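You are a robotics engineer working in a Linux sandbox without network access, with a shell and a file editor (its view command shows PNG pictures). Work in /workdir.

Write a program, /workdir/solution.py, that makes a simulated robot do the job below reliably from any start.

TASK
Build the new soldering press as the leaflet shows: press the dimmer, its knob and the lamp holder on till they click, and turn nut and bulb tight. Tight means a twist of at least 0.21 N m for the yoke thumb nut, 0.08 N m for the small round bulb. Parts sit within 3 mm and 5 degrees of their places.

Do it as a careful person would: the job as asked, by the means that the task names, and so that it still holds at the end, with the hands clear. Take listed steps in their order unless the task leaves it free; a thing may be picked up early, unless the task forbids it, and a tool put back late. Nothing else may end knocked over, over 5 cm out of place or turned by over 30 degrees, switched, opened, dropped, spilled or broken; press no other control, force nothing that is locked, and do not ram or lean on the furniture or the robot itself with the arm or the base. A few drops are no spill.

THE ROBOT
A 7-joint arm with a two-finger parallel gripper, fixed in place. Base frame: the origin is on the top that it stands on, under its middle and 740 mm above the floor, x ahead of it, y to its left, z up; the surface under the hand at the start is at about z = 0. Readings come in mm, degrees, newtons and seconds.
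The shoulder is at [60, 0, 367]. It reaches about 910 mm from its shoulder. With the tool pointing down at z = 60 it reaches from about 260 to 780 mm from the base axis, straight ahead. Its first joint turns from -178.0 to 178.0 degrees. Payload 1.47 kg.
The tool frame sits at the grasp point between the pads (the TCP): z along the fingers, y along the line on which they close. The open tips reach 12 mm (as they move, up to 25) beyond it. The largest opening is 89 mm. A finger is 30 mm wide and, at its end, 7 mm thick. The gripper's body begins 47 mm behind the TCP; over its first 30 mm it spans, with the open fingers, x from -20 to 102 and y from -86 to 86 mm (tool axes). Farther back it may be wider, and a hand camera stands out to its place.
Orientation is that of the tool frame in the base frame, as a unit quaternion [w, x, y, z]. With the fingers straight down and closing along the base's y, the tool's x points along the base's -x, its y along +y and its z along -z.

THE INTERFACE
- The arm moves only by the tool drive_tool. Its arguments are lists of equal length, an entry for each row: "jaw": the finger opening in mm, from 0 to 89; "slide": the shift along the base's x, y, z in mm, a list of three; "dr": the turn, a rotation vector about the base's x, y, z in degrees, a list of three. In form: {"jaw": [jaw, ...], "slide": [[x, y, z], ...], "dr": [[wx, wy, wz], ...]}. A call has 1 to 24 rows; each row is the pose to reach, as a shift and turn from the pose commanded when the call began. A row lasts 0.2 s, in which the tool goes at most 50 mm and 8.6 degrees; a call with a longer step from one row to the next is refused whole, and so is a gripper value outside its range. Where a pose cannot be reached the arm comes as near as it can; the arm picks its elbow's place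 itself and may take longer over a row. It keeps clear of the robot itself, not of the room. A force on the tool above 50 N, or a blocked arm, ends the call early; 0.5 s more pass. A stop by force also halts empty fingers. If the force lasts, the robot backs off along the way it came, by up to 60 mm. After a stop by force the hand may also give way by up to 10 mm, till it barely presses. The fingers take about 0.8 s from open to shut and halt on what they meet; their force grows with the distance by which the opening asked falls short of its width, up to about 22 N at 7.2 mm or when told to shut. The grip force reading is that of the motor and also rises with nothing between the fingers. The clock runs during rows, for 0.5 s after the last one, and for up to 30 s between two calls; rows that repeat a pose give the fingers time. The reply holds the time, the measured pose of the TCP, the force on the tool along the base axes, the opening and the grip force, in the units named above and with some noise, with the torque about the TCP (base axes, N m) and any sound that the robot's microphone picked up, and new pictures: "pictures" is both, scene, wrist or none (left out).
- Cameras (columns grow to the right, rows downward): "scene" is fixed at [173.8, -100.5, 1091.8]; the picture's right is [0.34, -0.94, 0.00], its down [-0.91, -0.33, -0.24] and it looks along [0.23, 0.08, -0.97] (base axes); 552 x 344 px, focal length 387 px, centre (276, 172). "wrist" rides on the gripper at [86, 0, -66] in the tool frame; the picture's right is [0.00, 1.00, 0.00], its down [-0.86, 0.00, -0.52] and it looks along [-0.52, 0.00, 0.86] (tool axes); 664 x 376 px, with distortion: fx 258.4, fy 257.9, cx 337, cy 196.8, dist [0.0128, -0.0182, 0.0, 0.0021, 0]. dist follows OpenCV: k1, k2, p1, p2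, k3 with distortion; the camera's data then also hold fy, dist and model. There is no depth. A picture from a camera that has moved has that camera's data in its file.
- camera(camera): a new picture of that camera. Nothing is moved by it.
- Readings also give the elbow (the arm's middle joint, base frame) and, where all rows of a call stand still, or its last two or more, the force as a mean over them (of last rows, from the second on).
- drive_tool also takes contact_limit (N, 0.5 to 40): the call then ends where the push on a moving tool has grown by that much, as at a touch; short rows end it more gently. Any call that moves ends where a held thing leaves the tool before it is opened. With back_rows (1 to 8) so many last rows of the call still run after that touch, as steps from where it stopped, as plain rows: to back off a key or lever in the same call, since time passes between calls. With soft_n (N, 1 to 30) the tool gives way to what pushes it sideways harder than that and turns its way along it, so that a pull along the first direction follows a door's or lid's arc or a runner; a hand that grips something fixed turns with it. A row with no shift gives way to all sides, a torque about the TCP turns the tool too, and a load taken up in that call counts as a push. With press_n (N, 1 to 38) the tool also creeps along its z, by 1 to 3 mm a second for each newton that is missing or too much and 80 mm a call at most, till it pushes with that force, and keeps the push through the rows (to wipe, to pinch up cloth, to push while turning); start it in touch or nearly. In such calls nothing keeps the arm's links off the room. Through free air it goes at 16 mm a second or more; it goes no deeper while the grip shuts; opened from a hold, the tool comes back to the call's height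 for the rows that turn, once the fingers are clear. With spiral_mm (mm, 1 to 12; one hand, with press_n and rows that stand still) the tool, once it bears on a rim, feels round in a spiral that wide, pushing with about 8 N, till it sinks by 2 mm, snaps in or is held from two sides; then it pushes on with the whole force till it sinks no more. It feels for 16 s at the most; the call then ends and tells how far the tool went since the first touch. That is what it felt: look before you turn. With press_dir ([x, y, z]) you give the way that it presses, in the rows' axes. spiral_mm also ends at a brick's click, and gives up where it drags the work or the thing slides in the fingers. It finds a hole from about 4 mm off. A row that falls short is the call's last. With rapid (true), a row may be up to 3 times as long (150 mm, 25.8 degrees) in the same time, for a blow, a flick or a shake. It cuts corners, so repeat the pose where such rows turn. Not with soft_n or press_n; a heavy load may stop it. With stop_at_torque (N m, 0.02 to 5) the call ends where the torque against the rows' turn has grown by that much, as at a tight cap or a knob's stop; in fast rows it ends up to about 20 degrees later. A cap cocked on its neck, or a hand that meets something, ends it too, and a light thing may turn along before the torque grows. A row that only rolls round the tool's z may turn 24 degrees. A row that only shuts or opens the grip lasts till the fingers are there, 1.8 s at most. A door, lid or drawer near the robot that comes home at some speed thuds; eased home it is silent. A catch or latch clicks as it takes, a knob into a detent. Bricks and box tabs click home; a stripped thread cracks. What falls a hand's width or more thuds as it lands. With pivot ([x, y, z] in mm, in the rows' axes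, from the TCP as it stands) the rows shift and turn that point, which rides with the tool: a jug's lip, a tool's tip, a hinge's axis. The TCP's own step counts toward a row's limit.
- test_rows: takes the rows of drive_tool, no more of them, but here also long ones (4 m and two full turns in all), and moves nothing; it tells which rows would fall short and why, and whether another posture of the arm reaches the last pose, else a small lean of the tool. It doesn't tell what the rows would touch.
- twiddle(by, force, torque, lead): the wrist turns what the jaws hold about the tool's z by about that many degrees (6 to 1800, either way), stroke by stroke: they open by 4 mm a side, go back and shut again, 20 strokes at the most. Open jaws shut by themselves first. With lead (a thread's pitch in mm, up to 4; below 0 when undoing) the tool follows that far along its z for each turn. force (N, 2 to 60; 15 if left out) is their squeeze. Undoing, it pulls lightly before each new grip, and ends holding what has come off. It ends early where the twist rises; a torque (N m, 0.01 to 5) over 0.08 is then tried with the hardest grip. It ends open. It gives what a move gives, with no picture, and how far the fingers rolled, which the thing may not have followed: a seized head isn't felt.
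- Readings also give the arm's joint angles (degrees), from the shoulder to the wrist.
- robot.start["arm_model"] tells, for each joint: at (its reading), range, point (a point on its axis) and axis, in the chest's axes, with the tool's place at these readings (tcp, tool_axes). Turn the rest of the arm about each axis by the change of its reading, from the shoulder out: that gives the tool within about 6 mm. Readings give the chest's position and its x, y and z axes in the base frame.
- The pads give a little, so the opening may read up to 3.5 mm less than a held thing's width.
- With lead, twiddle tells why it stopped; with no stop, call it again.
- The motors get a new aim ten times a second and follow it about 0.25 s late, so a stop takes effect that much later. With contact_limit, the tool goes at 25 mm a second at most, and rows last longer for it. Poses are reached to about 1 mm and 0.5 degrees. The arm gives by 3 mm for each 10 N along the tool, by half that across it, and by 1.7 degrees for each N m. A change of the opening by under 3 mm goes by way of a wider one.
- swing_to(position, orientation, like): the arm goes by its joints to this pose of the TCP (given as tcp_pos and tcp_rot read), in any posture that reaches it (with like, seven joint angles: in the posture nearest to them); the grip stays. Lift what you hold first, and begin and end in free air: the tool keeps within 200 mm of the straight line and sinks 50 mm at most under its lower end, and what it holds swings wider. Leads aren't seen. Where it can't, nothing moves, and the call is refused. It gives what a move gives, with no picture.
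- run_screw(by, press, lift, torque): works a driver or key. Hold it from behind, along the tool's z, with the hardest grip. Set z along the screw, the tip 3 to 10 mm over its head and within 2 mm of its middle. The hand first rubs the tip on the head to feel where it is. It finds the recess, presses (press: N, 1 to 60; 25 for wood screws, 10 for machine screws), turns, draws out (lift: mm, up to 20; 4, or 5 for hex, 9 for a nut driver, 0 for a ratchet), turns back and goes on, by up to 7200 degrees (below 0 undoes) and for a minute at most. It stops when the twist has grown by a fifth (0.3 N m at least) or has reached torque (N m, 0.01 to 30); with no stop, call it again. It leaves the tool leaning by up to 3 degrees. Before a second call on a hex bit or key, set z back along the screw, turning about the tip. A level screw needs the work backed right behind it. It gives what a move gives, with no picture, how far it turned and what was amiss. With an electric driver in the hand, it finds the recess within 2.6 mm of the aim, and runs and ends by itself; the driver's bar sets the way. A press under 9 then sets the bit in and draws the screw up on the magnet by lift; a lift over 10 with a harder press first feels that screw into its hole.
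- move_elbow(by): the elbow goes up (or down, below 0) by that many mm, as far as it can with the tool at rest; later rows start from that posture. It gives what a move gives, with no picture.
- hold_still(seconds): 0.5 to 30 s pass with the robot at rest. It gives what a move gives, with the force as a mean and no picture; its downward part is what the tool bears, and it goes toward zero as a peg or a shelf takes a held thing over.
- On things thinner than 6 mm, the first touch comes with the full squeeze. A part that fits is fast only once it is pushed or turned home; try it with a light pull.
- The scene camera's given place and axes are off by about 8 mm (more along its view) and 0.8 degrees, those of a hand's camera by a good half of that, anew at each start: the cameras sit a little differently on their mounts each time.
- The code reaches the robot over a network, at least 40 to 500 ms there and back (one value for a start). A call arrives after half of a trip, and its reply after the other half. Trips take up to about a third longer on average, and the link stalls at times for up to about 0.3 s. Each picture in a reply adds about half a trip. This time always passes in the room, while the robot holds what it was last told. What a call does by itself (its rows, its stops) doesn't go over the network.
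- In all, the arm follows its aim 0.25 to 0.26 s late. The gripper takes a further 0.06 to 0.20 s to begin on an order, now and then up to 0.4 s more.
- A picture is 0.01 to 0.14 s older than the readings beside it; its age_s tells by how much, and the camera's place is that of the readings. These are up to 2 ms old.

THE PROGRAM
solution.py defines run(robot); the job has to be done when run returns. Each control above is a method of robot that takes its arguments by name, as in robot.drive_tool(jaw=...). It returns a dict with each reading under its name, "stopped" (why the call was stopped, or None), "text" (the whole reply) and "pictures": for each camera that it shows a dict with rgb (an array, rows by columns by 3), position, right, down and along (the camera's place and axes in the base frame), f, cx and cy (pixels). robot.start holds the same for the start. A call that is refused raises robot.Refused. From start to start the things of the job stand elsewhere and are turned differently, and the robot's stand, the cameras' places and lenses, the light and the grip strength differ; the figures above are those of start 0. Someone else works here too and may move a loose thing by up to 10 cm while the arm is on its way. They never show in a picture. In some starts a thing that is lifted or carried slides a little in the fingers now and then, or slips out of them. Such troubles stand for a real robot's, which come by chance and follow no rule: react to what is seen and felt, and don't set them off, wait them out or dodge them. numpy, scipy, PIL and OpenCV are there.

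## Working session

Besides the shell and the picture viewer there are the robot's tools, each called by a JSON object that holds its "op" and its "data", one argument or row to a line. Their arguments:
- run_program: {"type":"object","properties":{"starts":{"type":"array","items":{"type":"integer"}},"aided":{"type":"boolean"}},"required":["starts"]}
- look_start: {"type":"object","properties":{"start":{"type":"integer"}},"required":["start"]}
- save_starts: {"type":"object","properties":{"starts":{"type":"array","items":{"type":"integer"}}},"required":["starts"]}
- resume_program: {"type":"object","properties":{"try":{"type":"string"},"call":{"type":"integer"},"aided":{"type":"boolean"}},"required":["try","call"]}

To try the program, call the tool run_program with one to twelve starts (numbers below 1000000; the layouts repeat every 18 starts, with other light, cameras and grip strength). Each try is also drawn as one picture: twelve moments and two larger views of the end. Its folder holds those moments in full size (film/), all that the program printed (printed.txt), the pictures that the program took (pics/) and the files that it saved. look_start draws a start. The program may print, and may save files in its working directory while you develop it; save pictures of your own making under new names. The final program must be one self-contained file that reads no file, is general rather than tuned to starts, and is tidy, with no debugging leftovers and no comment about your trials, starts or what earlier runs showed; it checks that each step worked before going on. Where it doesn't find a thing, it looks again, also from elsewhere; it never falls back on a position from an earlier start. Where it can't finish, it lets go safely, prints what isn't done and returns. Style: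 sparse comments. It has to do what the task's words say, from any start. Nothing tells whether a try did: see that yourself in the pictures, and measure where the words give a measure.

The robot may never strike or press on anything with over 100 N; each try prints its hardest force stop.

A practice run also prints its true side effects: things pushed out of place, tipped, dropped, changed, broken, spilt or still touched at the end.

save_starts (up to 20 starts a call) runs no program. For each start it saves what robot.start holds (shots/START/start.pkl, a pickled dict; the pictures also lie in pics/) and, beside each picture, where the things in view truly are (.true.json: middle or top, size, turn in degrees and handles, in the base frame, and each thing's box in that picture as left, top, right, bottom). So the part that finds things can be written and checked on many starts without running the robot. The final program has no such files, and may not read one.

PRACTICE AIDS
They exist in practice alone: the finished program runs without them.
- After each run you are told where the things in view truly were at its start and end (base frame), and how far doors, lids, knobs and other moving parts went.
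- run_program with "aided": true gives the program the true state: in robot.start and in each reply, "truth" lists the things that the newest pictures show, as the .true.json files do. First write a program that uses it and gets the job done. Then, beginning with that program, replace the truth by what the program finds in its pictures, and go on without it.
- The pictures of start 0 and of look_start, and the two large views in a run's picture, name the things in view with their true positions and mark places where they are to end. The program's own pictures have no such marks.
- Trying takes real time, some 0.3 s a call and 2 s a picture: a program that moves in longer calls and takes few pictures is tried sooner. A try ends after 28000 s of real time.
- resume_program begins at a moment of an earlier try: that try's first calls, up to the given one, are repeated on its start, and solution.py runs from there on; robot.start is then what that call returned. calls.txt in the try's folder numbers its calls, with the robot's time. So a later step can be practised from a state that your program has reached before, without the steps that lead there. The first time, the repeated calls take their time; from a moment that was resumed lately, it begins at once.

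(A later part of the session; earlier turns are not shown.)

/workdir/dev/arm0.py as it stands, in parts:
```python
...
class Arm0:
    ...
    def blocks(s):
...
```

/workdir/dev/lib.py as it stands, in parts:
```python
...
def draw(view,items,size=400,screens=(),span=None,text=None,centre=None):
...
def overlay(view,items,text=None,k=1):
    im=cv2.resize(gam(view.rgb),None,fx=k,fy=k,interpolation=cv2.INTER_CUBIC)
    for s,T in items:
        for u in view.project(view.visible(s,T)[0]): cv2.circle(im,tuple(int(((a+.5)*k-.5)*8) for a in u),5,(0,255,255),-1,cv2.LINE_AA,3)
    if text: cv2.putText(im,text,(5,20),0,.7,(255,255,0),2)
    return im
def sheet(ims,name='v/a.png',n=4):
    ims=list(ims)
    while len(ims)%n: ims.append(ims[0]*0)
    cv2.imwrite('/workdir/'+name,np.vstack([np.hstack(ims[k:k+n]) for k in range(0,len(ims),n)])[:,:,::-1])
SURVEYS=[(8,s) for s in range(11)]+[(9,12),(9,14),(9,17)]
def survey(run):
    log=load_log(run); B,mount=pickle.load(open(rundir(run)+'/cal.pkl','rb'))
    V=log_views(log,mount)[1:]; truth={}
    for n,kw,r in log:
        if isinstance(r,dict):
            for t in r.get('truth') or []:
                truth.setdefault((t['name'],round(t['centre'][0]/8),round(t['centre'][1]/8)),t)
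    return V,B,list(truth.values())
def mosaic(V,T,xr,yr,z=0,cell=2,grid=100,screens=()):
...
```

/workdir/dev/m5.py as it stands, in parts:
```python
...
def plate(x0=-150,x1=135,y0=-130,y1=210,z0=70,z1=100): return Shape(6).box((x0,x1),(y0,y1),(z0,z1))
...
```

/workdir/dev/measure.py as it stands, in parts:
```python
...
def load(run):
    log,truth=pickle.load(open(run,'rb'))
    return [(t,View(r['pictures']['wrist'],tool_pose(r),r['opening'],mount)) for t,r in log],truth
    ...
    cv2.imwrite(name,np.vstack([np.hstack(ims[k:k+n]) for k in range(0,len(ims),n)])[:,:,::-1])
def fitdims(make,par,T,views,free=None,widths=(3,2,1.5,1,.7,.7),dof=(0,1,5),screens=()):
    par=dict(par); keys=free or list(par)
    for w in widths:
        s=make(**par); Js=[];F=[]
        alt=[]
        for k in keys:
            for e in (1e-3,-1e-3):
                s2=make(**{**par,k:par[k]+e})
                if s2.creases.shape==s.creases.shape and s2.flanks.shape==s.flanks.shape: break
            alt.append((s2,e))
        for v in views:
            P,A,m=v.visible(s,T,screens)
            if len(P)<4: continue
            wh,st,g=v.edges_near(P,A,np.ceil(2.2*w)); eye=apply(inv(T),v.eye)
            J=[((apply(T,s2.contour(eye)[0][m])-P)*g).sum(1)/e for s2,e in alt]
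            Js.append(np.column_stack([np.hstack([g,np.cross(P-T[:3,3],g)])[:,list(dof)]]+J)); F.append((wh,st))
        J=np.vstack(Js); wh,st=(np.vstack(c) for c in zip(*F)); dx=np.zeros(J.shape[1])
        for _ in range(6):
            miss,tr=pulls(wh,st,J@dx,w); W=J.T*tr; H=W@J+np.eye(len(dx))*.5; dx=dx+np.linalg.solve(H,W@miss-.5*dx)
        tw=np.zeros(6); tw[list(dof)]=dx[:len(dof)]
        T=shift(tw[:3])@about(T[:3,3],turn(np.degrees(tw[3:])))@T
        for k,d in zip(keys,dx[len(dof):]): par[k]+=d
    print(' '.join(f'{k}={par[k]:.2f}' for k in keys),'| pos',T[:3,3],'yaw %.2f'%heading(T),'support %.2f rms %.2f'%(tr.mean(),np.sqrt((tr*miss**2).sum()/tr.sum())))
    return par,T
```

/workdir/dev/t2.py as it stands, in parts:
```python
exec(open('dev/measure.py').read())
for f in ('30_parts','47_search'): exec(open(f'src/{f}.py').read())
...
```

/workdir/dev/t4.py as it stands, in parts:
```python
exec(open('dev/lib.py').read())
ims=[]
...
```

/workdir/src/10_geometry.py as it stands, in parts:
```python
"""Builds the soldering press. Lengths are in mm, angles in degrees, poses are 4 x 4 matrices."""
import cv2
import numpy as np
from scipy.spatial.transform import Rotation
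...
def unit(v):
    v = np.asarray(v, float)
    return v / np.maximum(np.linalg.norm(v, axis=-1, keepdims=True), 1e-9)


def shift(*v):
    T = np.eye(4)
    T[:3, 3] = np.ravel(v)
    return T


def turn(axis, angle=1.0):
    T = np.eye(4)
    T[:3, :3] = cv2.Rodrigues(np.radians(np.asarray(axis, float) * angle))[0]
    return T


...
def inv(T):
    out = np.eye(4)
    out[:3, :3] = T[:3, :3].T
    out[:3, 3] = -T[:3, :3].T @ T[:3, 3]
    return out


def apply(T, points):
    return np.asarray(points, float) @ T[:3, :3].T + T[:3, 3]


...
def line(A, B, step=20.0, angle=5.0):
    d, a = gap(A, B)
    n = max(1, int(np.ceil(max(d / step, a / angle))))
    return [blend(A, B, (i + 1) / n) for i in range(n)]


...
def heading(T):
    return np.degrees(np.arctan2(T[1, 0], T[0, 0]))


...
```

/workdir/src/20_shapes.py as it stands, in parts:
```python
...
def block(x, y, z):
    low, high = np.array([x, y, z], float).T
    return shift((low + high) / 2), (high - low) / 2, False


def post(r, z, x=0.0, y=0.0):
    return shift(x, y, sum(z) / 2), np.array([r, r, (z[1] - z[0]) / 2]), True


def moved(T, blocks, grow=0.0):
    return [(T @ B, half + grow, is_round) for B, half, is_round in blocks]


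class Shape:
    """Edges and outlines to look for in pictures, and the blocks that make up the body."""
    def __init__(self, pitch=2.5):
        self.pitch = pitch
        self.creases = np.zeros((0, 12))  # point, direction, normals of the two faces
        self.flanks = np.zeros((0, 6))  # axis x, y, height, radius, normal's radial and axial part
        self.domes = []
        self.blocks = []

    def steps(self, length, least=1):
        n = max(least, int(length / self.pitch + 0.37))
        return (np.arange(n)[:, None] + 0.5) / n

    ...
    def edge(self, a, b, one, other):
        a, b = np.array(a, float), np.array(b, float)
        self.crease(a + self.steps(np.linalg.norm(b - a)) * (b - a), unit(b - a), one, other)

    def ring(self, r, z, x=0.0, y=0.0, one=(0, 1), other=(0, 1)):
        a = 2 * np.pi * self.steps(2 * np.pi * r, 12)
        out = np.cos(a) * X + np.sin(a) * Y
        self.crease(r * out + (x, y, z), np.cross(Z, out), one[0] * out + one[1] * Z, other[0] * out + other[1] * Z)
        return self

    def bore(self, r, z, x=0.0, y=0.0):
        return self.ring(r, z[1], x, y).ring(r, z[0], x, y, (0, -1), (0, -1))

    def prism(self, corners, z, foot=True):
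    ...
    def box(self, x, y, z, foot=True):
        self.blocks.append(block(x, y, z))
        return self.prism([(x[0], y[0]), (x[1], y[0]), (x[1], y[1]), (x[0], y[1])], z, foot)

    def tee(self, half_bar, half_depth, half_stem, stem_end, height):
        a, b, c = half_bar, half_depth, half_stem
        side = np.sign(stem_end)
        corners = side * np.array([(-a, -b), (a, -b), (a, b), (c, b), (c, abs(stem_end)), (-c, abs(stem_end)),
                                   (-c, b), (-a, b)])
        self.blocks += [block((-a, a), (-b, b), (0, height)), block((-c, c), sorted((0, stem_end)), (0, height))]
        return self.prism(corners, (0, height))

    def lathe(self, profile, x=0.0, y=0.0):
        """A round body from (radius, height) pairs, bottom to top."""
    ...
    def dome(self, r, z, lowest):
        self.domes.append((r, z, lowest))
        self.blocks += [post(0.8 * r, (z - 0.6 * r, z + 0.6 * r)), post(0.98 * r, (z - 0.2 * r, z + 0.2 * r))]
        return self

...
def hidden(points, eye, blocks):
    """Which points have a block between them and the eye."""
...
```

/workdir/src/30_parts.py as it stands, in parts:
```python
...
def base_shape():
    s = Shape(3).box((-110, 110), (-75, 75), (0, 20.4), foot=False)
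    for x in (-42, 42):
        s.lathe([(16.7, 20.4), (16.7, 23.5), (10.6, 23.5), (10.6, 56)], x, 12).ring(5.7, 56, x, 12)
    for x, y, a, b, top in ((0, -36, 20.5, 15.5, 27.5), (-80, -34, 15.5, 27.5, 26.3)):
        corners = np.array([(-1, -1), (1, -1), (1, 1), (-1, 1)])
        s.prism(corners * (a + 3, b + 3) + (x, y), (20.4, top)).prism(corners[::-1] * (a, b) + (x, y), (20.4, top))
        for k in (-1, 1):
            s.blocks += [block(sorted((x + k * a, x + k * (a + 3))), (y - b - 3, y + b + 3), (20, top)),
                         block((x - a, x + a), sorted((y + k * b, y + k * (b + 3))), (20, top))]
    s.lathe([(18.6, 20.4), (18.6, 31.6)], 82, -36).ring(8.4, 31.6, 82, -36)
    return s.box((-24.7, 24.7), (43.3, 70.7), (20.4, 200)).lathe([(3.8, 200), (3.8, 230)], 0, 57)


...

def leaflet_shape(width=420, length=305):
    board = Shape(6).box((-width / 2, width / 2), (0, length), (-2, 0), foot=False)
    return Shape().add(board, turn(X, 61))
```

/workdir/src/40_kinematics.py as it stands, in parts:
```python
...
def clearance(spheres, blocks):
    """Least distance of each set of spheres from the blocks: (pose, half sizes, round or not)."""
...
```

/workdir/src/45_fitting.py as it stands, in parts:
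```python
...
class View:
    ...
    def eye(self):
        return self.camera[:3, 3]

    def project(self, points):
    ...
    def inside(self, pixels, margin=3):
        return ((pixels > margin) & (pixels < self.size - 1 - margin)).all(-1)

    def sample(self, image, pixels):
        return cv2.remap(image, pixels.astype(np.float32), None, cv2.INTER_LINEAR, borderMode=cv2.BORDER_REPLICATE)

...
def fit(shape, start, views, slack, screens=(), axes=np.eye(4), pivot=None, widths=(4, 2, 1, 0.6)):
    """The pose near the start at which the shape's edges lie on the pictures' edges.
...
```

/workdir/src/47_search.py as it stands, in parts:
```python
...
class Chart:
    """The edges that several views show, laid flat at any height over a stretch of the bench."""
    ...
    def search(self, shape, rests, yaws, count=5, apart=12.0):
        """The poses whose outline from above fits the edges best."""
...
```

View /workdir/v/a.png

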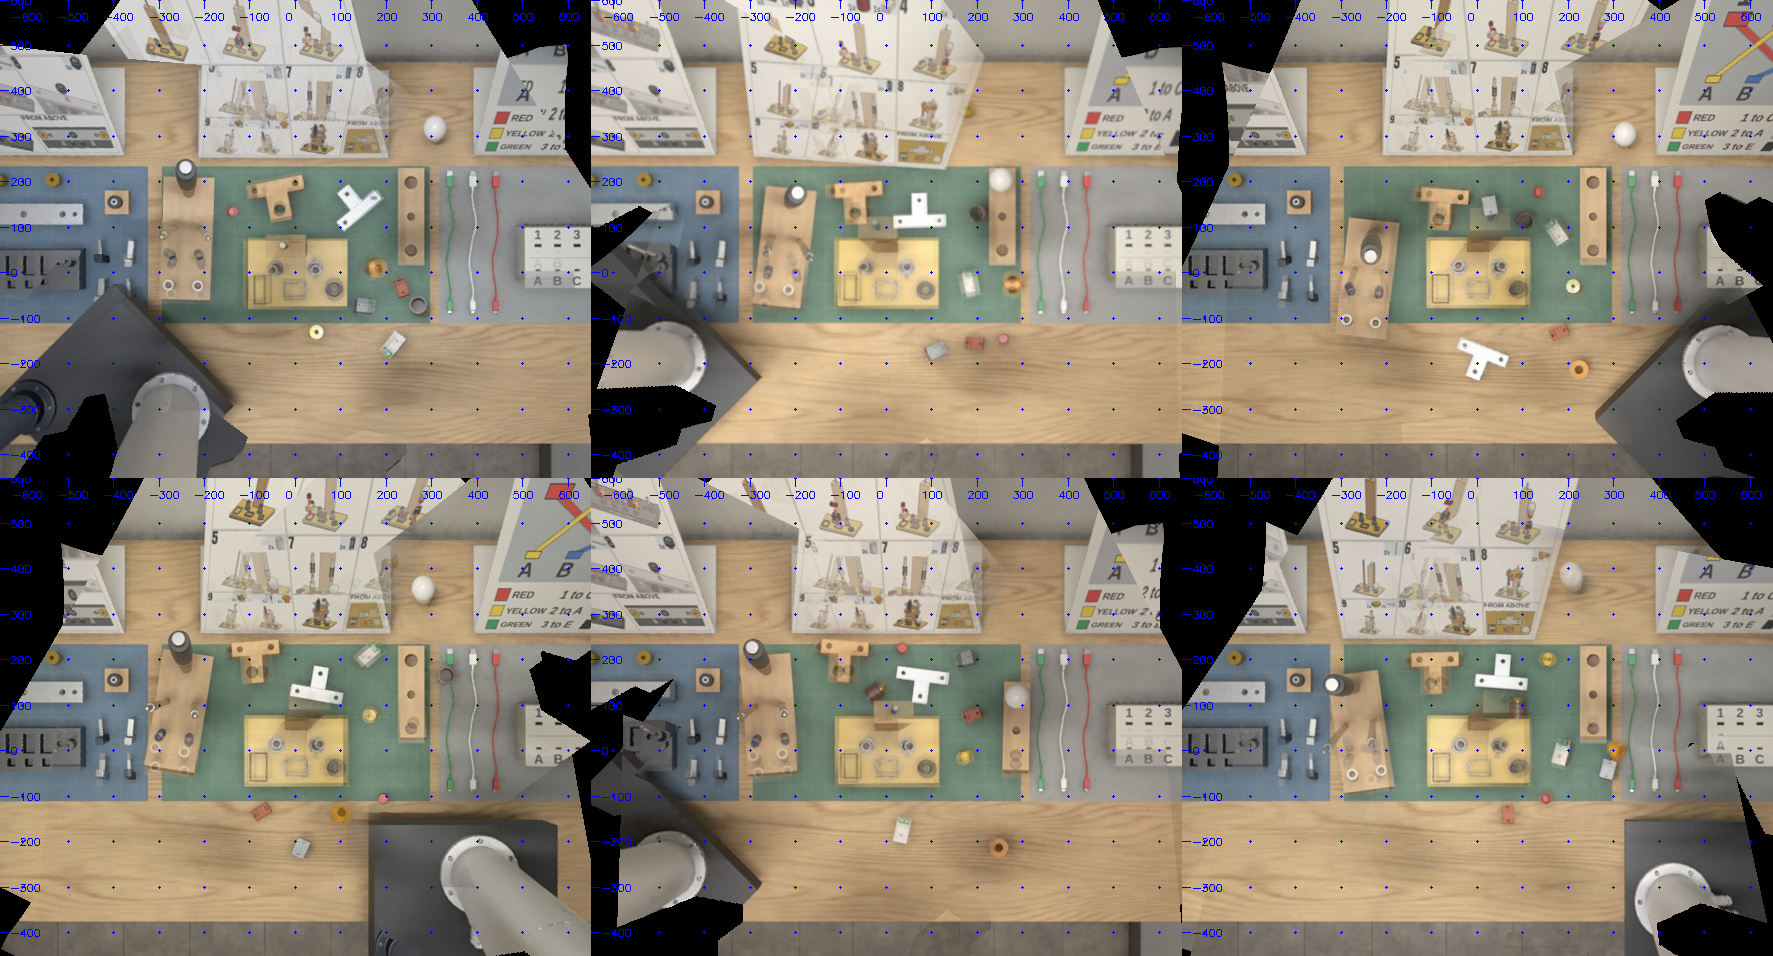

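View /workdir/v/b.png

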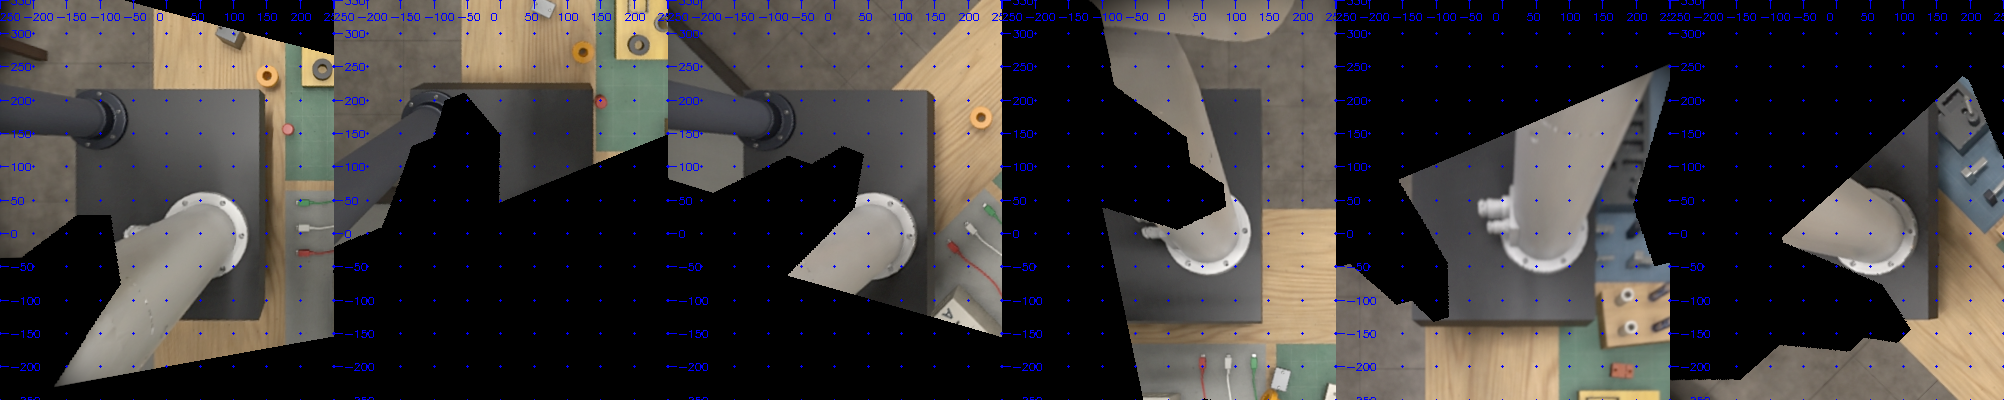

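```bash
cd /workdir
cat > dev/t5.py <<'E'
exec(open('dev/lib.py').read())
exec(open('dev/measure.py').read().split('def fitdims')[1].join(['def fitdims','']))
def leaf(w=210,y1=148,z1=267,z0=0):
    s=Shape(6); n=unit([0,-z1,y1])
    P=[(-w,0,z0),(w,0,z0),(w,y1,z1),(-w,y1,z1)]
    for i in range(4): s.edge(P[i],P[(i+1)%4],n,n)
    return s
ims=[]
for run in SURVEYS[::2]+[(8,5)]:
    V,B,T=survey(run); t=time.time()
    c=Chart(V[:7],B@shift(0,330,0),(400,330),5,rise=267/12)
    r=c.search(leaf(),[np.eye(4)],lambda r:np.arange(-12,13,1.5),2,40)
    print(run,'%.1f'%(time.time()-t),[(round(float(a),2),(inv(B)@T)[:2,3],round(heading(inv(B)@T))) for a,T in r])
    p,L=fitdims(leaf,dict(w=210,y1=148,z1=267,z0=0),r[0][1],V,['w','y1','z1'],widths=(5,4,3,2,1,1))
    ims.append(overlay(V[4],[(leaf(**p),L)]))
sheet(ims[-6:],n=3)
E
python dev/t5.py
```

```text
(8, 0) 0.3 [(0.41, array([ -5., 255.]), 0), (0.27, array([160., 235.]), 0)]
w=210.77 y1=144.19 z1=267.75 | pos [574.99 164.47   0.39] yaw -45.27 support 0.75 rms 0.48
(8, 2) 0.3 [(0.4, array([  0., 255.]), 0), (0.27, array([25., 75.]), -2)]
w=210.61 y1=143.91 z1=268.50 | pos [617.34 127.13  -0.05] yaw -44.75 support 0.66 rms 0.47
(8, 4) 0.3 [(0.46, array([  0., 260.]), 0), (0.27, array([175., 235.]), 0)]
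w=210.52 y1=143.20 z1=269.12 | pos [ 480.41 -395.29    0.46] yaw -90.11 support 0.64 rms 0.47
(8, 6) 0.3 [(0.44, array([  0., 260.]), 0), (0.25, array([165., 240.]), 0)]
w=210.76 y1=143.66 z1=269.77 | pos [ 479.06 -344.05    0.52] yaw -90.18 support 0.58 rms 0.48
(8, 8) 0.3 [(0.41, array([  0., 260.]), 0), (0.24, array([175., 235.]), 0)]
w=210.58 y1=139.42 z1=271.64 | pos [529.87 356.02  -0.04] yaw -89.98 support 0.56 rms 0.54
(8, 10) 0.3 [(0.41, array([-90., 245.]), -2), (0.29, array([90., 35.]), -3)]
w=210.38 y1=145.18 z1=267.75 | pos [ 541.68 -518.34    0.45] yaw 179.72 support 0.59 rms 0.49
(9, 14) 0.3 [(0.47, array([  0., 235.]), 2), (0.3, array([-145.,  235.]), 2)]
w=210.60 y1=146.13 z1=267.76 | pos [637.31   6.36   0.06] yaw -42.81 support 0.62 rms 0.47
(8, 5) 0.3 [(0.42, array([-85., 245.]), -4), (0.28, array([180., 240.]), 0)]
w=210.94 y1=146.39 z1=267.93 | pos [583.89  69.91  -0.39] yaw -48.97 support 0.56 rms 0.51
```

View /workdir/v/a.png

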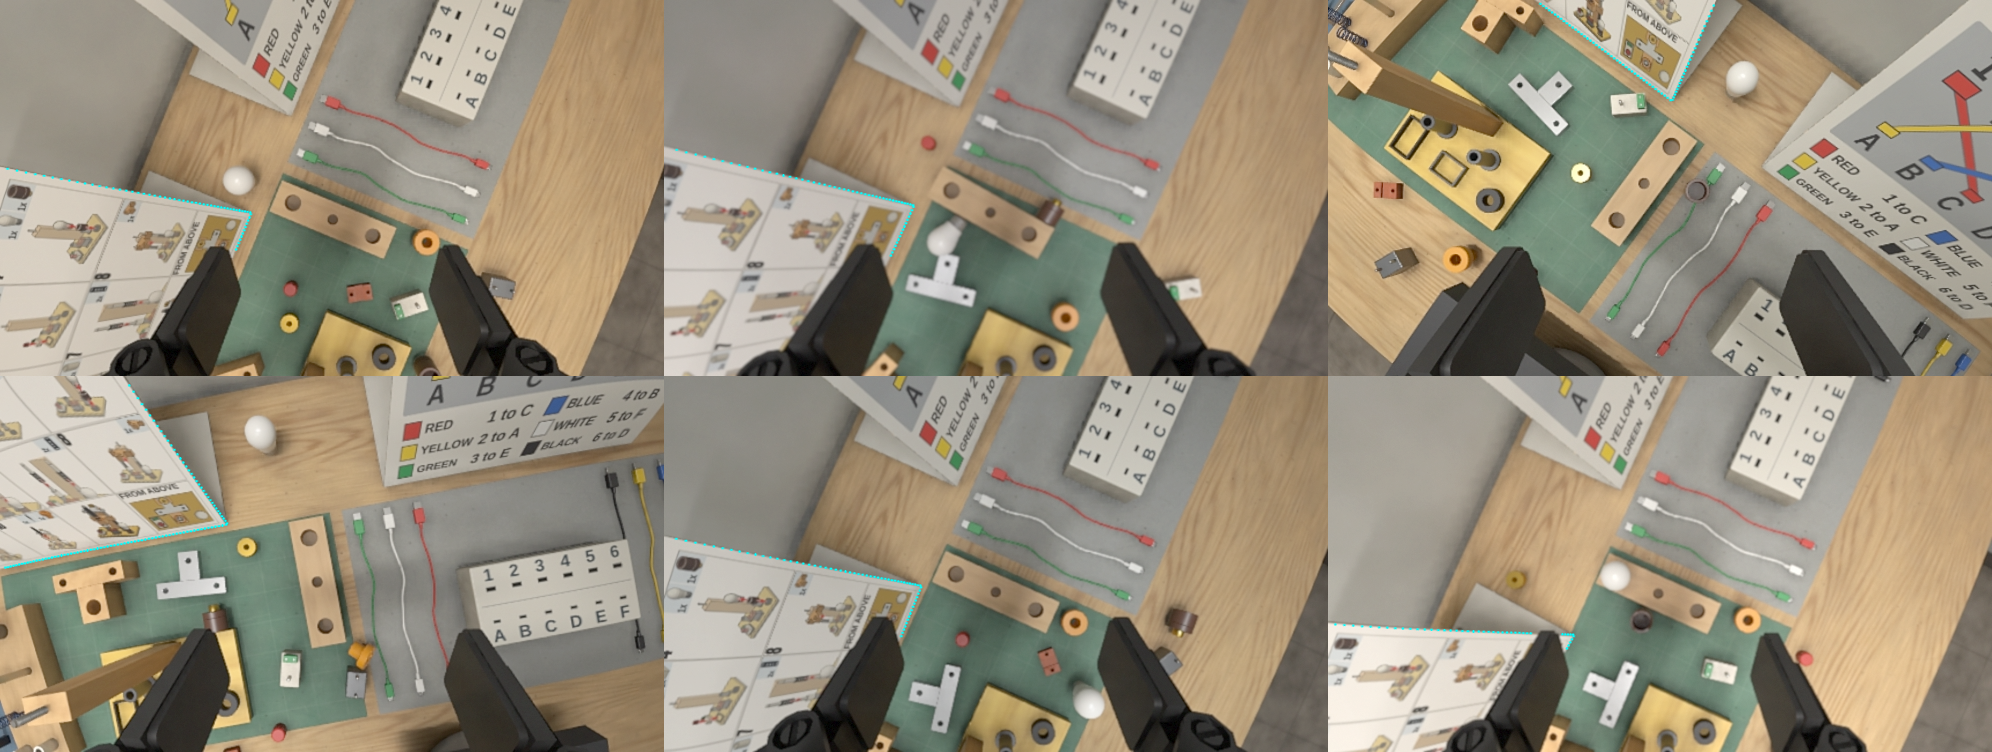

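```bash
cd /workdir; python - <<'E'
s=open('src/20_shapes.py').read()
s=s.replace('''        self.blocks = []

''','''        self.blocks = []
        self.holes = []
        self.coats = {}

''')
s=s.replace('''    def bore(self, r, z, x=0.0, y=0.0):
        return self.ring(r, z[1], x, y).ring(r, z[0], x, y, (0, -1), (0, -1))
''','''    def bore(self, r, z, x=0.0, y=0.0, ends=(0, 1)):
        self.holes.append(post(r, z, x, y))
        for end in ends:
            self.ring(r, z[end], x, y, (0, 2 * end - 1), (0, 2 * end - 1))
        return self

    def paint(self, colour):
        """Gives this colour to the blocks that have none yet."""
        for i in range(len(self.blocks)):
            self.coats.setdefault(i, colour)
        return self

    @cached_property
    def spots(self):
        """Points on the painted faces: place, normal, colour."""
        rng, found = np.random.default_rng(0), [np.zeros((0, 9))]
        for i, colour in self.coats.items():
            T, half, is_round = self.blocks[i]
            areas = np.array([half[1] * half[2], half[0] * half[2], half[0] * half[1]])
            n = int(8 * areas.sum() / self.pitch ** 2 / 3) + 1
            normal = np.eye(3)[rng.choice(3, n, p=areas / areas.sum())] * rng.choice((-1, 1), (n, 1))
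            p = np.where(normal, normal * half, rng.uniform(-1, 1, (n, 3)) * np.maximum(half - 1.5, 0))
            if is_round:
                out, side = unit(rng.normal(size=(n, 3)) * (1, 1, 0)), normal[:, 2:] == 0
                p = out * np.where(side, half[0], (half[0] - 1.5) * np.sqrt(rng.random((n, 1)))) + p * Z
                normal = np.where(side, out, normal)
            p = apply(T, p)
            others = self.blocks[:i] + self.blocks[i + 1:] + self.holes
            free = clearance(np.column_stack([p + normal, np.zeros(n)])[:, None], others) > 0.9
            found.append(np.hstack([p, normal @ T[:3, :3].T, np.tile(colour, (n, 1))])[free])
        return np.vstack(found)
''')
open('src/20_shapes.py','w').write(s)
s=open('src/10_geometry.py').read()
s=s.replace('import cv2\n','from functools import cached_property\n\nimport cv2\n')
open('src/10_geometry.py','w').write(s)
s=open('src/30_parts.py').read()
s=s[:s.index('def leaflet_shape')]+'''def leaflet_shape():
    s, normal = Shape(6), unit((0, -268, 145))
    corners = np.array([(-210.5, 0, 0), (210.5, 0, 0), (210.5, 145, 268), (-210.5, 145, 268)])
    for a, b in zip(corners, np.roll(corners, -1, 0)):
        s.edge(a, b, normal, normal)
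    s.blocks = (moved(turn(X, 61.6), [block((-210, 210), (2, 305), (-8, -0.5))])
                + moved(shift(0, 192, 0) @ turn(X, 105), [block((-210, 210), (0, 230), (0, 40))])
                + [block((-210, 210), (8, 192), (0, 3))])
    return s


STEEL, BRICK, CREAM, GREEN = (0.42, 0.42, 0.44), (0.72, 0.36, 0.26), (0.85, 0.84, 0.78), (0.25, 0.6, 0.35)
RED, BRASS, PINE, ALLOY = (0.7, 0.2, 0.2), (0.7, 0.58, 0.2), (0.85, 0.62, 0.36), (0.68, 0.68, 0.7)
ORANGE, BROWN, WHITE, BLUE, BLACK = (0.9, 0.55, 0.15), (0.3, 0.2, 0.17), (0.9, 0.9, 0.9), (0.2, 0.25, 0.4), (0.2, 0.2, 0.2)


def kit_shapes():
    anvil = Shape(2).box((-19.7, 19.7), (-14.7, 14.7), (0, 30)).paint(STEEL)
    nest = Shape(2).box((-20, -6.5), (-13, 13), (0, 12)).box((6.5, 20), (-13, 13), (0, 12))
    carriage = Shape(3).tee(58, 14, 22, -70, 34).bore(12.3, (0, 34), 0, -48)
    yoke = Shape(3).tee(56, 13, 16, 60, 12).bore(4.6, (0, 12), 0, 45)
    for k in (-1, 1):
        anvil.lathe([(2.5, 30), (2.5, 36), (1.3, 38)], 14 * k)
        nest.bore(2.8, (0, 12), 14 * k)
        nest.edge((-6.5, 13 * k, 9.7), (6.5, 13 * k, 9.7), k * Y, Z)
        nest.edge((-6.5, 13 * k, 0), (6.5, 13 * k, 0), k * Y, -Z)
        carriage.bore(6.3, (0, 34), 42 * k)
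        yoke.bore(4.5, (0, 12), 42 * k)
    nest.blocks.append(block((-20, 20), (-13, 13), (0, 9.7)))
    return dict(
        anvil=anvil, nest=nest.paint(BRICK), carriage=carriage.paint(PINE), yoke=yoke.paint(ALLOY),
        dimmer=Shape(2).box((-15, 15), (-27, 27), (0, 20)).paint(CREAM)
        .box((-10.7, 10.7), (14.5, 24.6), (20, 27.7)).paint(GREEN).lathe([(3, 20), (3, 32)], 0, -11),
        knob=Shape(2).lathe([(11, 0), (11, 16.6), (9.4, 18)]).bore(3.2, (0, 12), ends=[0]).paint(RED),
        holder=Shape(2).lathe([(8, 0), (8, 10.4)]).paint(BRASS)
        .lathe([(17.8, 10.4), (17.8, 42)]).bore(13.4, (22, 42), ends=[1]).paint(BROWN),
        bulb=Shape(2).lathe([(12.8, 3), (12.8, 21)]).paint(STEEL)
        .lathe([(15.3, 21), (15.8, 26), (19, 38)]).dome(22.4, 50.5, 38).paint(WHITE),
        rod=Shape(3).lathe([(6, 0), (6, 180), (4, 180), (4, 193), (2, 197)]).paint(ALLOY),
        spacer=Shape(2).lathe([(10.4, 0), (10.4, 26)]).bore(6.5, (0, 26)).paint(WHITE),
        spring=Shape(2).lathe([(9.5, 0), (9.5, 40)]).bore(7.3, (0, 40)),
        nut=Shape(2).lathe([(14.8, 0), (14.8, 16)]).bore(4.4, (0, 16)).paint(BRASS),
        guard=Shape(2).lathe([(11.7, 0), (11.7, 21), (20, 21), (20, 32)]).bore(8.5, (0, 32)).paint(ORANGE),
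        iron=Shape(3).lathe([(8, 0), (8, 94), (13, 94), (13, 155), (10.5, 194), (6.5, 194), (6.5, 204)]))
'''
s=s.replace('.ring(5.7, 56, x, 12)','.bore(5.7, (20, 56), x, 12, [1])').replace('.ring(8.4, 31.6, 82, -36)','.bore(8.4, (20, 31.6), 82, -36, [1])')
open('src/30_parts.py','w').write(s)
E
cat >> dev/lib.py <<'E'
NAMES={'pegged anvil':'anvil','plug nest':'nest','dimmer unit':'dimmer','heat knob':'knob','yoke thumb nut':'nut','pine carriage':'carriage','top yoke':'yoke','heat guard':'guard','plug-in lamp holder':'holder','small round bulb':'bulb','guide rod':'rod','nylon spacer':'spacer','return spring':'spring','press iron':'iron'}
def truth_pose(t):
    n=NAMES[t['name']]
    return shift(t['centre'])@turn(Z,t['yaw'])@shift(0,{'carriage':28,'yoke':-23.5}.get(n,0),-t['size'][2]/2)
E
cat > dev/t6.py <<'E'
exec(open('dev/lib.py').read())
K=kit_shapes(); data={}
def colours(v,s,T,screens):
    sp=s.spots; p=apply(T,sp[:,:3]); n=sp[:,3:6]@T[:3,:3].T
    ok=((n*unit(v.eye-p)).sum(1)>.35)&v.inside(v.project(p)); ok[ok]=~hidden((p+.5*n)[ok],v.eye,moved(T,s.blocks)+v.fingers+screens)
    if not ok.any(): return np.zeros((0,7))
    return np.hstack([v.sample(v.rgb,v.project(p[ok])[None])[0],sp[ok,6:],n[ok,2:]])
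base=base_shape(); plate=Shape(4); plate.blocks=list(base.blocks); plate.coats={0:(1,1,0)}; plate.holes=base.holes
for run in SURVEYS:
    V,B,T=survey(run); scr=moved(B,base.blocks)
    c=[colours(v,plate,B,[]) for v in V]; c=[x[x[:,6]>.5] for x in c]
    ref=np.median(np.vstack(c)[:,:3],0)
    g=np.stack(np.meshgrid(np.arange(-280,280,10.),np.arange(-100,220,10.),[0.]),-1).reshape(-1,3); P=apply(B,g)
    m=np.vstack([v.sample(v.rgb,v.project(P)[None])[0][v.inside(v.project(P))] for v in V]).astype(float); m=m[(m[:,1]>m[:,0]*1.1)]
    mat=np.median(m,0)
    print(run[1],'plate',ref,'mat',mat,'ratio',ref/mat,[int(np.median(x[:,1])) for x in c if len(x)>30])
    for t in T:
        n=NAMES[t['name']]
        if t['tilt']>3: continue
        P=fit(K[n],truth_pose(t),V,(2,2,.1,.1,.1,1),scr,widths=(1.5,.8)).pose
        for v in V: data.setdefault(n,[]).append((run[1],colours(v,K[n],P,scr),ref,mat))
pickle.dump(data,open('dev/colours.pkl','wb'))
E
python dev/t6.py
```

```text
0 plate [185. 155.  90.] mat [68. 92. 80.] ratio [2.72 1.68 1.12] [142, 154, 173, 158, 145, 169, 155, 154]
1 plate [228. 181.  98.] mat [ 81. 104.  84.] ratio [2.81 1.74 1.17] [182, 191, 148, 176, 164, 191, 193, 164, 191, 189]
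2 plate [211. 171.  97.] mat [ 78. 101.  83.] ratio [2.71 1.69 1.17] [169, 195, 181, 165, 163, 164, 165, 188, 149]
3 plate [222. 180.  97.] mat [ 80. 104.  84.] ratio [2.77 1.73 1.15] [169, 187, 178, 182, 161, 186, 182, 195, 172, 180]
4 plate [208. 167.  86.] mat [76. 98. 77.] ratio [2.74 1.7  1.12] [171, 165, 179, 165, 132, 154, 181, 175, 145, 162]
5 plate [227. 184.  99.] mat [ 82. 108.  89.] ratio [2.77 1.7  1.11] [189, 197, 201, 203, 169, 192, 181, 174, 158, 185]
6 plate [207. 168.  90.] mat [73. 97. 81.] ratio [2.84 1.73 1.11] [176, 170, 170, 178, 134, 180, 176, 163, 143]
7 plate [215. 174.  89.] mat [ 77. 100.  81.] ratio [2.79 1.74 1.1 ] [175, 153, 164, 177, 183, 176, 182, 150, 185, 166]
8 plate [207. 169.  88.] mat [ 77. 101.  81.] ratio [2.69 1.67 1.09] [168, 168, 143, 160, 177, 181, 173, 160, 181, 162]
9 plate [206. 164.  88.] mat [75.  96.5 78. ] ratio [2.75 1.7  1.13] [157, 171, 173, 174, 129, 166, 155, 175, 159, 166]
10 plate [216. 175.  92.] mat [ 77. 103.  84.] ratio [2.81 1.7  1.1 ] [189, 175, 142, 166, 181, 173, 181, 162, 195, 170]
12 plate [191. 150.  78.] mat [69. 88. 69.] ratio [2.77 1.7  1.13] [154, 159, 157, 145, 134, 149, 150, 163, 126]
14 plate [196. 161.  88.] mat [69.  93.  77.5] ratio [2.84 1.73 1.14] [167, 164, 169, 163, 130, 156, 159, 156, 151, 178]
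17 plate [203. 163.  86.] mat [72. 92. 74.] ratio [2.82 1.77 1.16] [167, 175, 173, 153, 143, 167, 168, 160, 154]
```

```bash
cd /workdir; cat > dev/t7.py <<'E'
exec(open('dev/lib.py').read())
data=pickle.load(open('dev/colours.pkl','rb')); ims=[]
for n,L in data.items():
    A=np.vstack([np.hstack([(c[:,:3]+2)/ref*(210,170,90),c[:,3:]]) for s,c,ref,mat in L if len(c)]) if any(len(c) for s,c,_,_ in L) else []
    if not len(A): continue
    for col in np.unique(A[:,3:6],axis=0):
        a=A[(A[:,3:6]==col).all(1)]; rgb=a[:,:3]; top=a[:,6]>.5
        u=np.log(rgb[:,0]/rgb[:,1]); w=np.log(rgb[:,2]/rgb[:,1]); l=np.log(rgb.max(1))
        im=np.full((250,500,3),40,np.uint8)
        for k in (-1,-.5,0,.5,1): cv2.line(im,(int(100+100*k),0),(int(100+100*k),250),(80,80,80)); cv2.line(im,(0,int(50-100*k)),(250,int(50-100*k)),(80,80,80))
        for uu,ww,ll,c in zip(u,w,l,rgb):
            c=np.clip(c*1.3+20,0,255); im[int(np.clip(50-100*ww,0,249)),int(np.clip(100+100*uu,0,249))]=c
            im[int(np.clip(250-80*(ll-2.6),0,249)),int(np.clip(280+100*(uu-ww),250,499))]=c
        cv2.putText(im,n,(5,240),0,.6,(255,255,0)); ims.append(im)
        print(n,len(a),'top',np.percentile(rgb[top],(15,50,85),axis=0).round().tolist() if top.any() else '','side',np.median(rgb[~top],0).round() if (~top).any() else '')
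sheet(ims,n=4)
E
python dev/t7.py
```

```text
anvil 12731 top [[73.0, 71.0, 68.0], [104.0, 102.0, 99.0], [145.0, 143.0, 140.0]] side [55. 46. 33.]
nest 11505 top [[129.0, 68.0, 47.0], [159.0, 84.0, 59.0], [174.0, 94.0, 69.0]] side [55. 31. 16.]
rod 8660 top  side [110.  87.  59.]
spacer 10006 top [[67.0, 59.0, 48.0], [123.0, 113.0, 98.0], [226.0, 217.0, 199.0]] side [115.  95.  72.]
carriage 28913 top [[140.0, 101.0, 62.0], [213.0, 163.0, 106.0], [233.0, 179.0, 118.0]] side [88. 65. 37.]
yoke 19424 top [[155.0, 152.0, 144.0], [185.0, 183.0, 175.0], [246.0, 244.0, 238.0]] side [61. 72. 58.]
guard 11590 top [[105.0, 54.0, 10.0], [221.0, 141.0, 37.0], [243.0, 160.0, 76.0]] side [100.  60.  15.]
nut 10613 top [[103.0, 77.0, 25.0], [154.0, 118.0, 45.0], [246.0, 221.0, 105.0]] side [65. 62. 24.]
dimmer 2162 top [[66.0, 138.0, 84.0], [85.0, 154.0, 97.0], [114.0, 171.0, 121.0]] side [54. 82. 50.]
dimmer 13208 top [[198.0, 190.0, 168.0], [225.0, 214.0, 193.0], [241.0, 231.0, 209.0]] side [92. 85. 67.]
knob 3910 top [[168.0, 53.0, 43.0], [188.0, 61.0, 52.0], [202.0, 89.0, 82.0]] side [70. 28. 19.]
holder 8910 top [[20.0, 9.0, 6.0], [57.0, 42.0, 36.0], [87.0, 72.0, 65.0]] side [41. 32. 22.]
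holder 2 top  side [27. 25. 15.]
bulb 163 top  side [109.  91.  70.]
bulb 904 top [[204.0, 195.0, 181.0], [226.0, 219.0, 206.0], [247.0, 239.0, 223.0]] side [149. 127.  99.]
```

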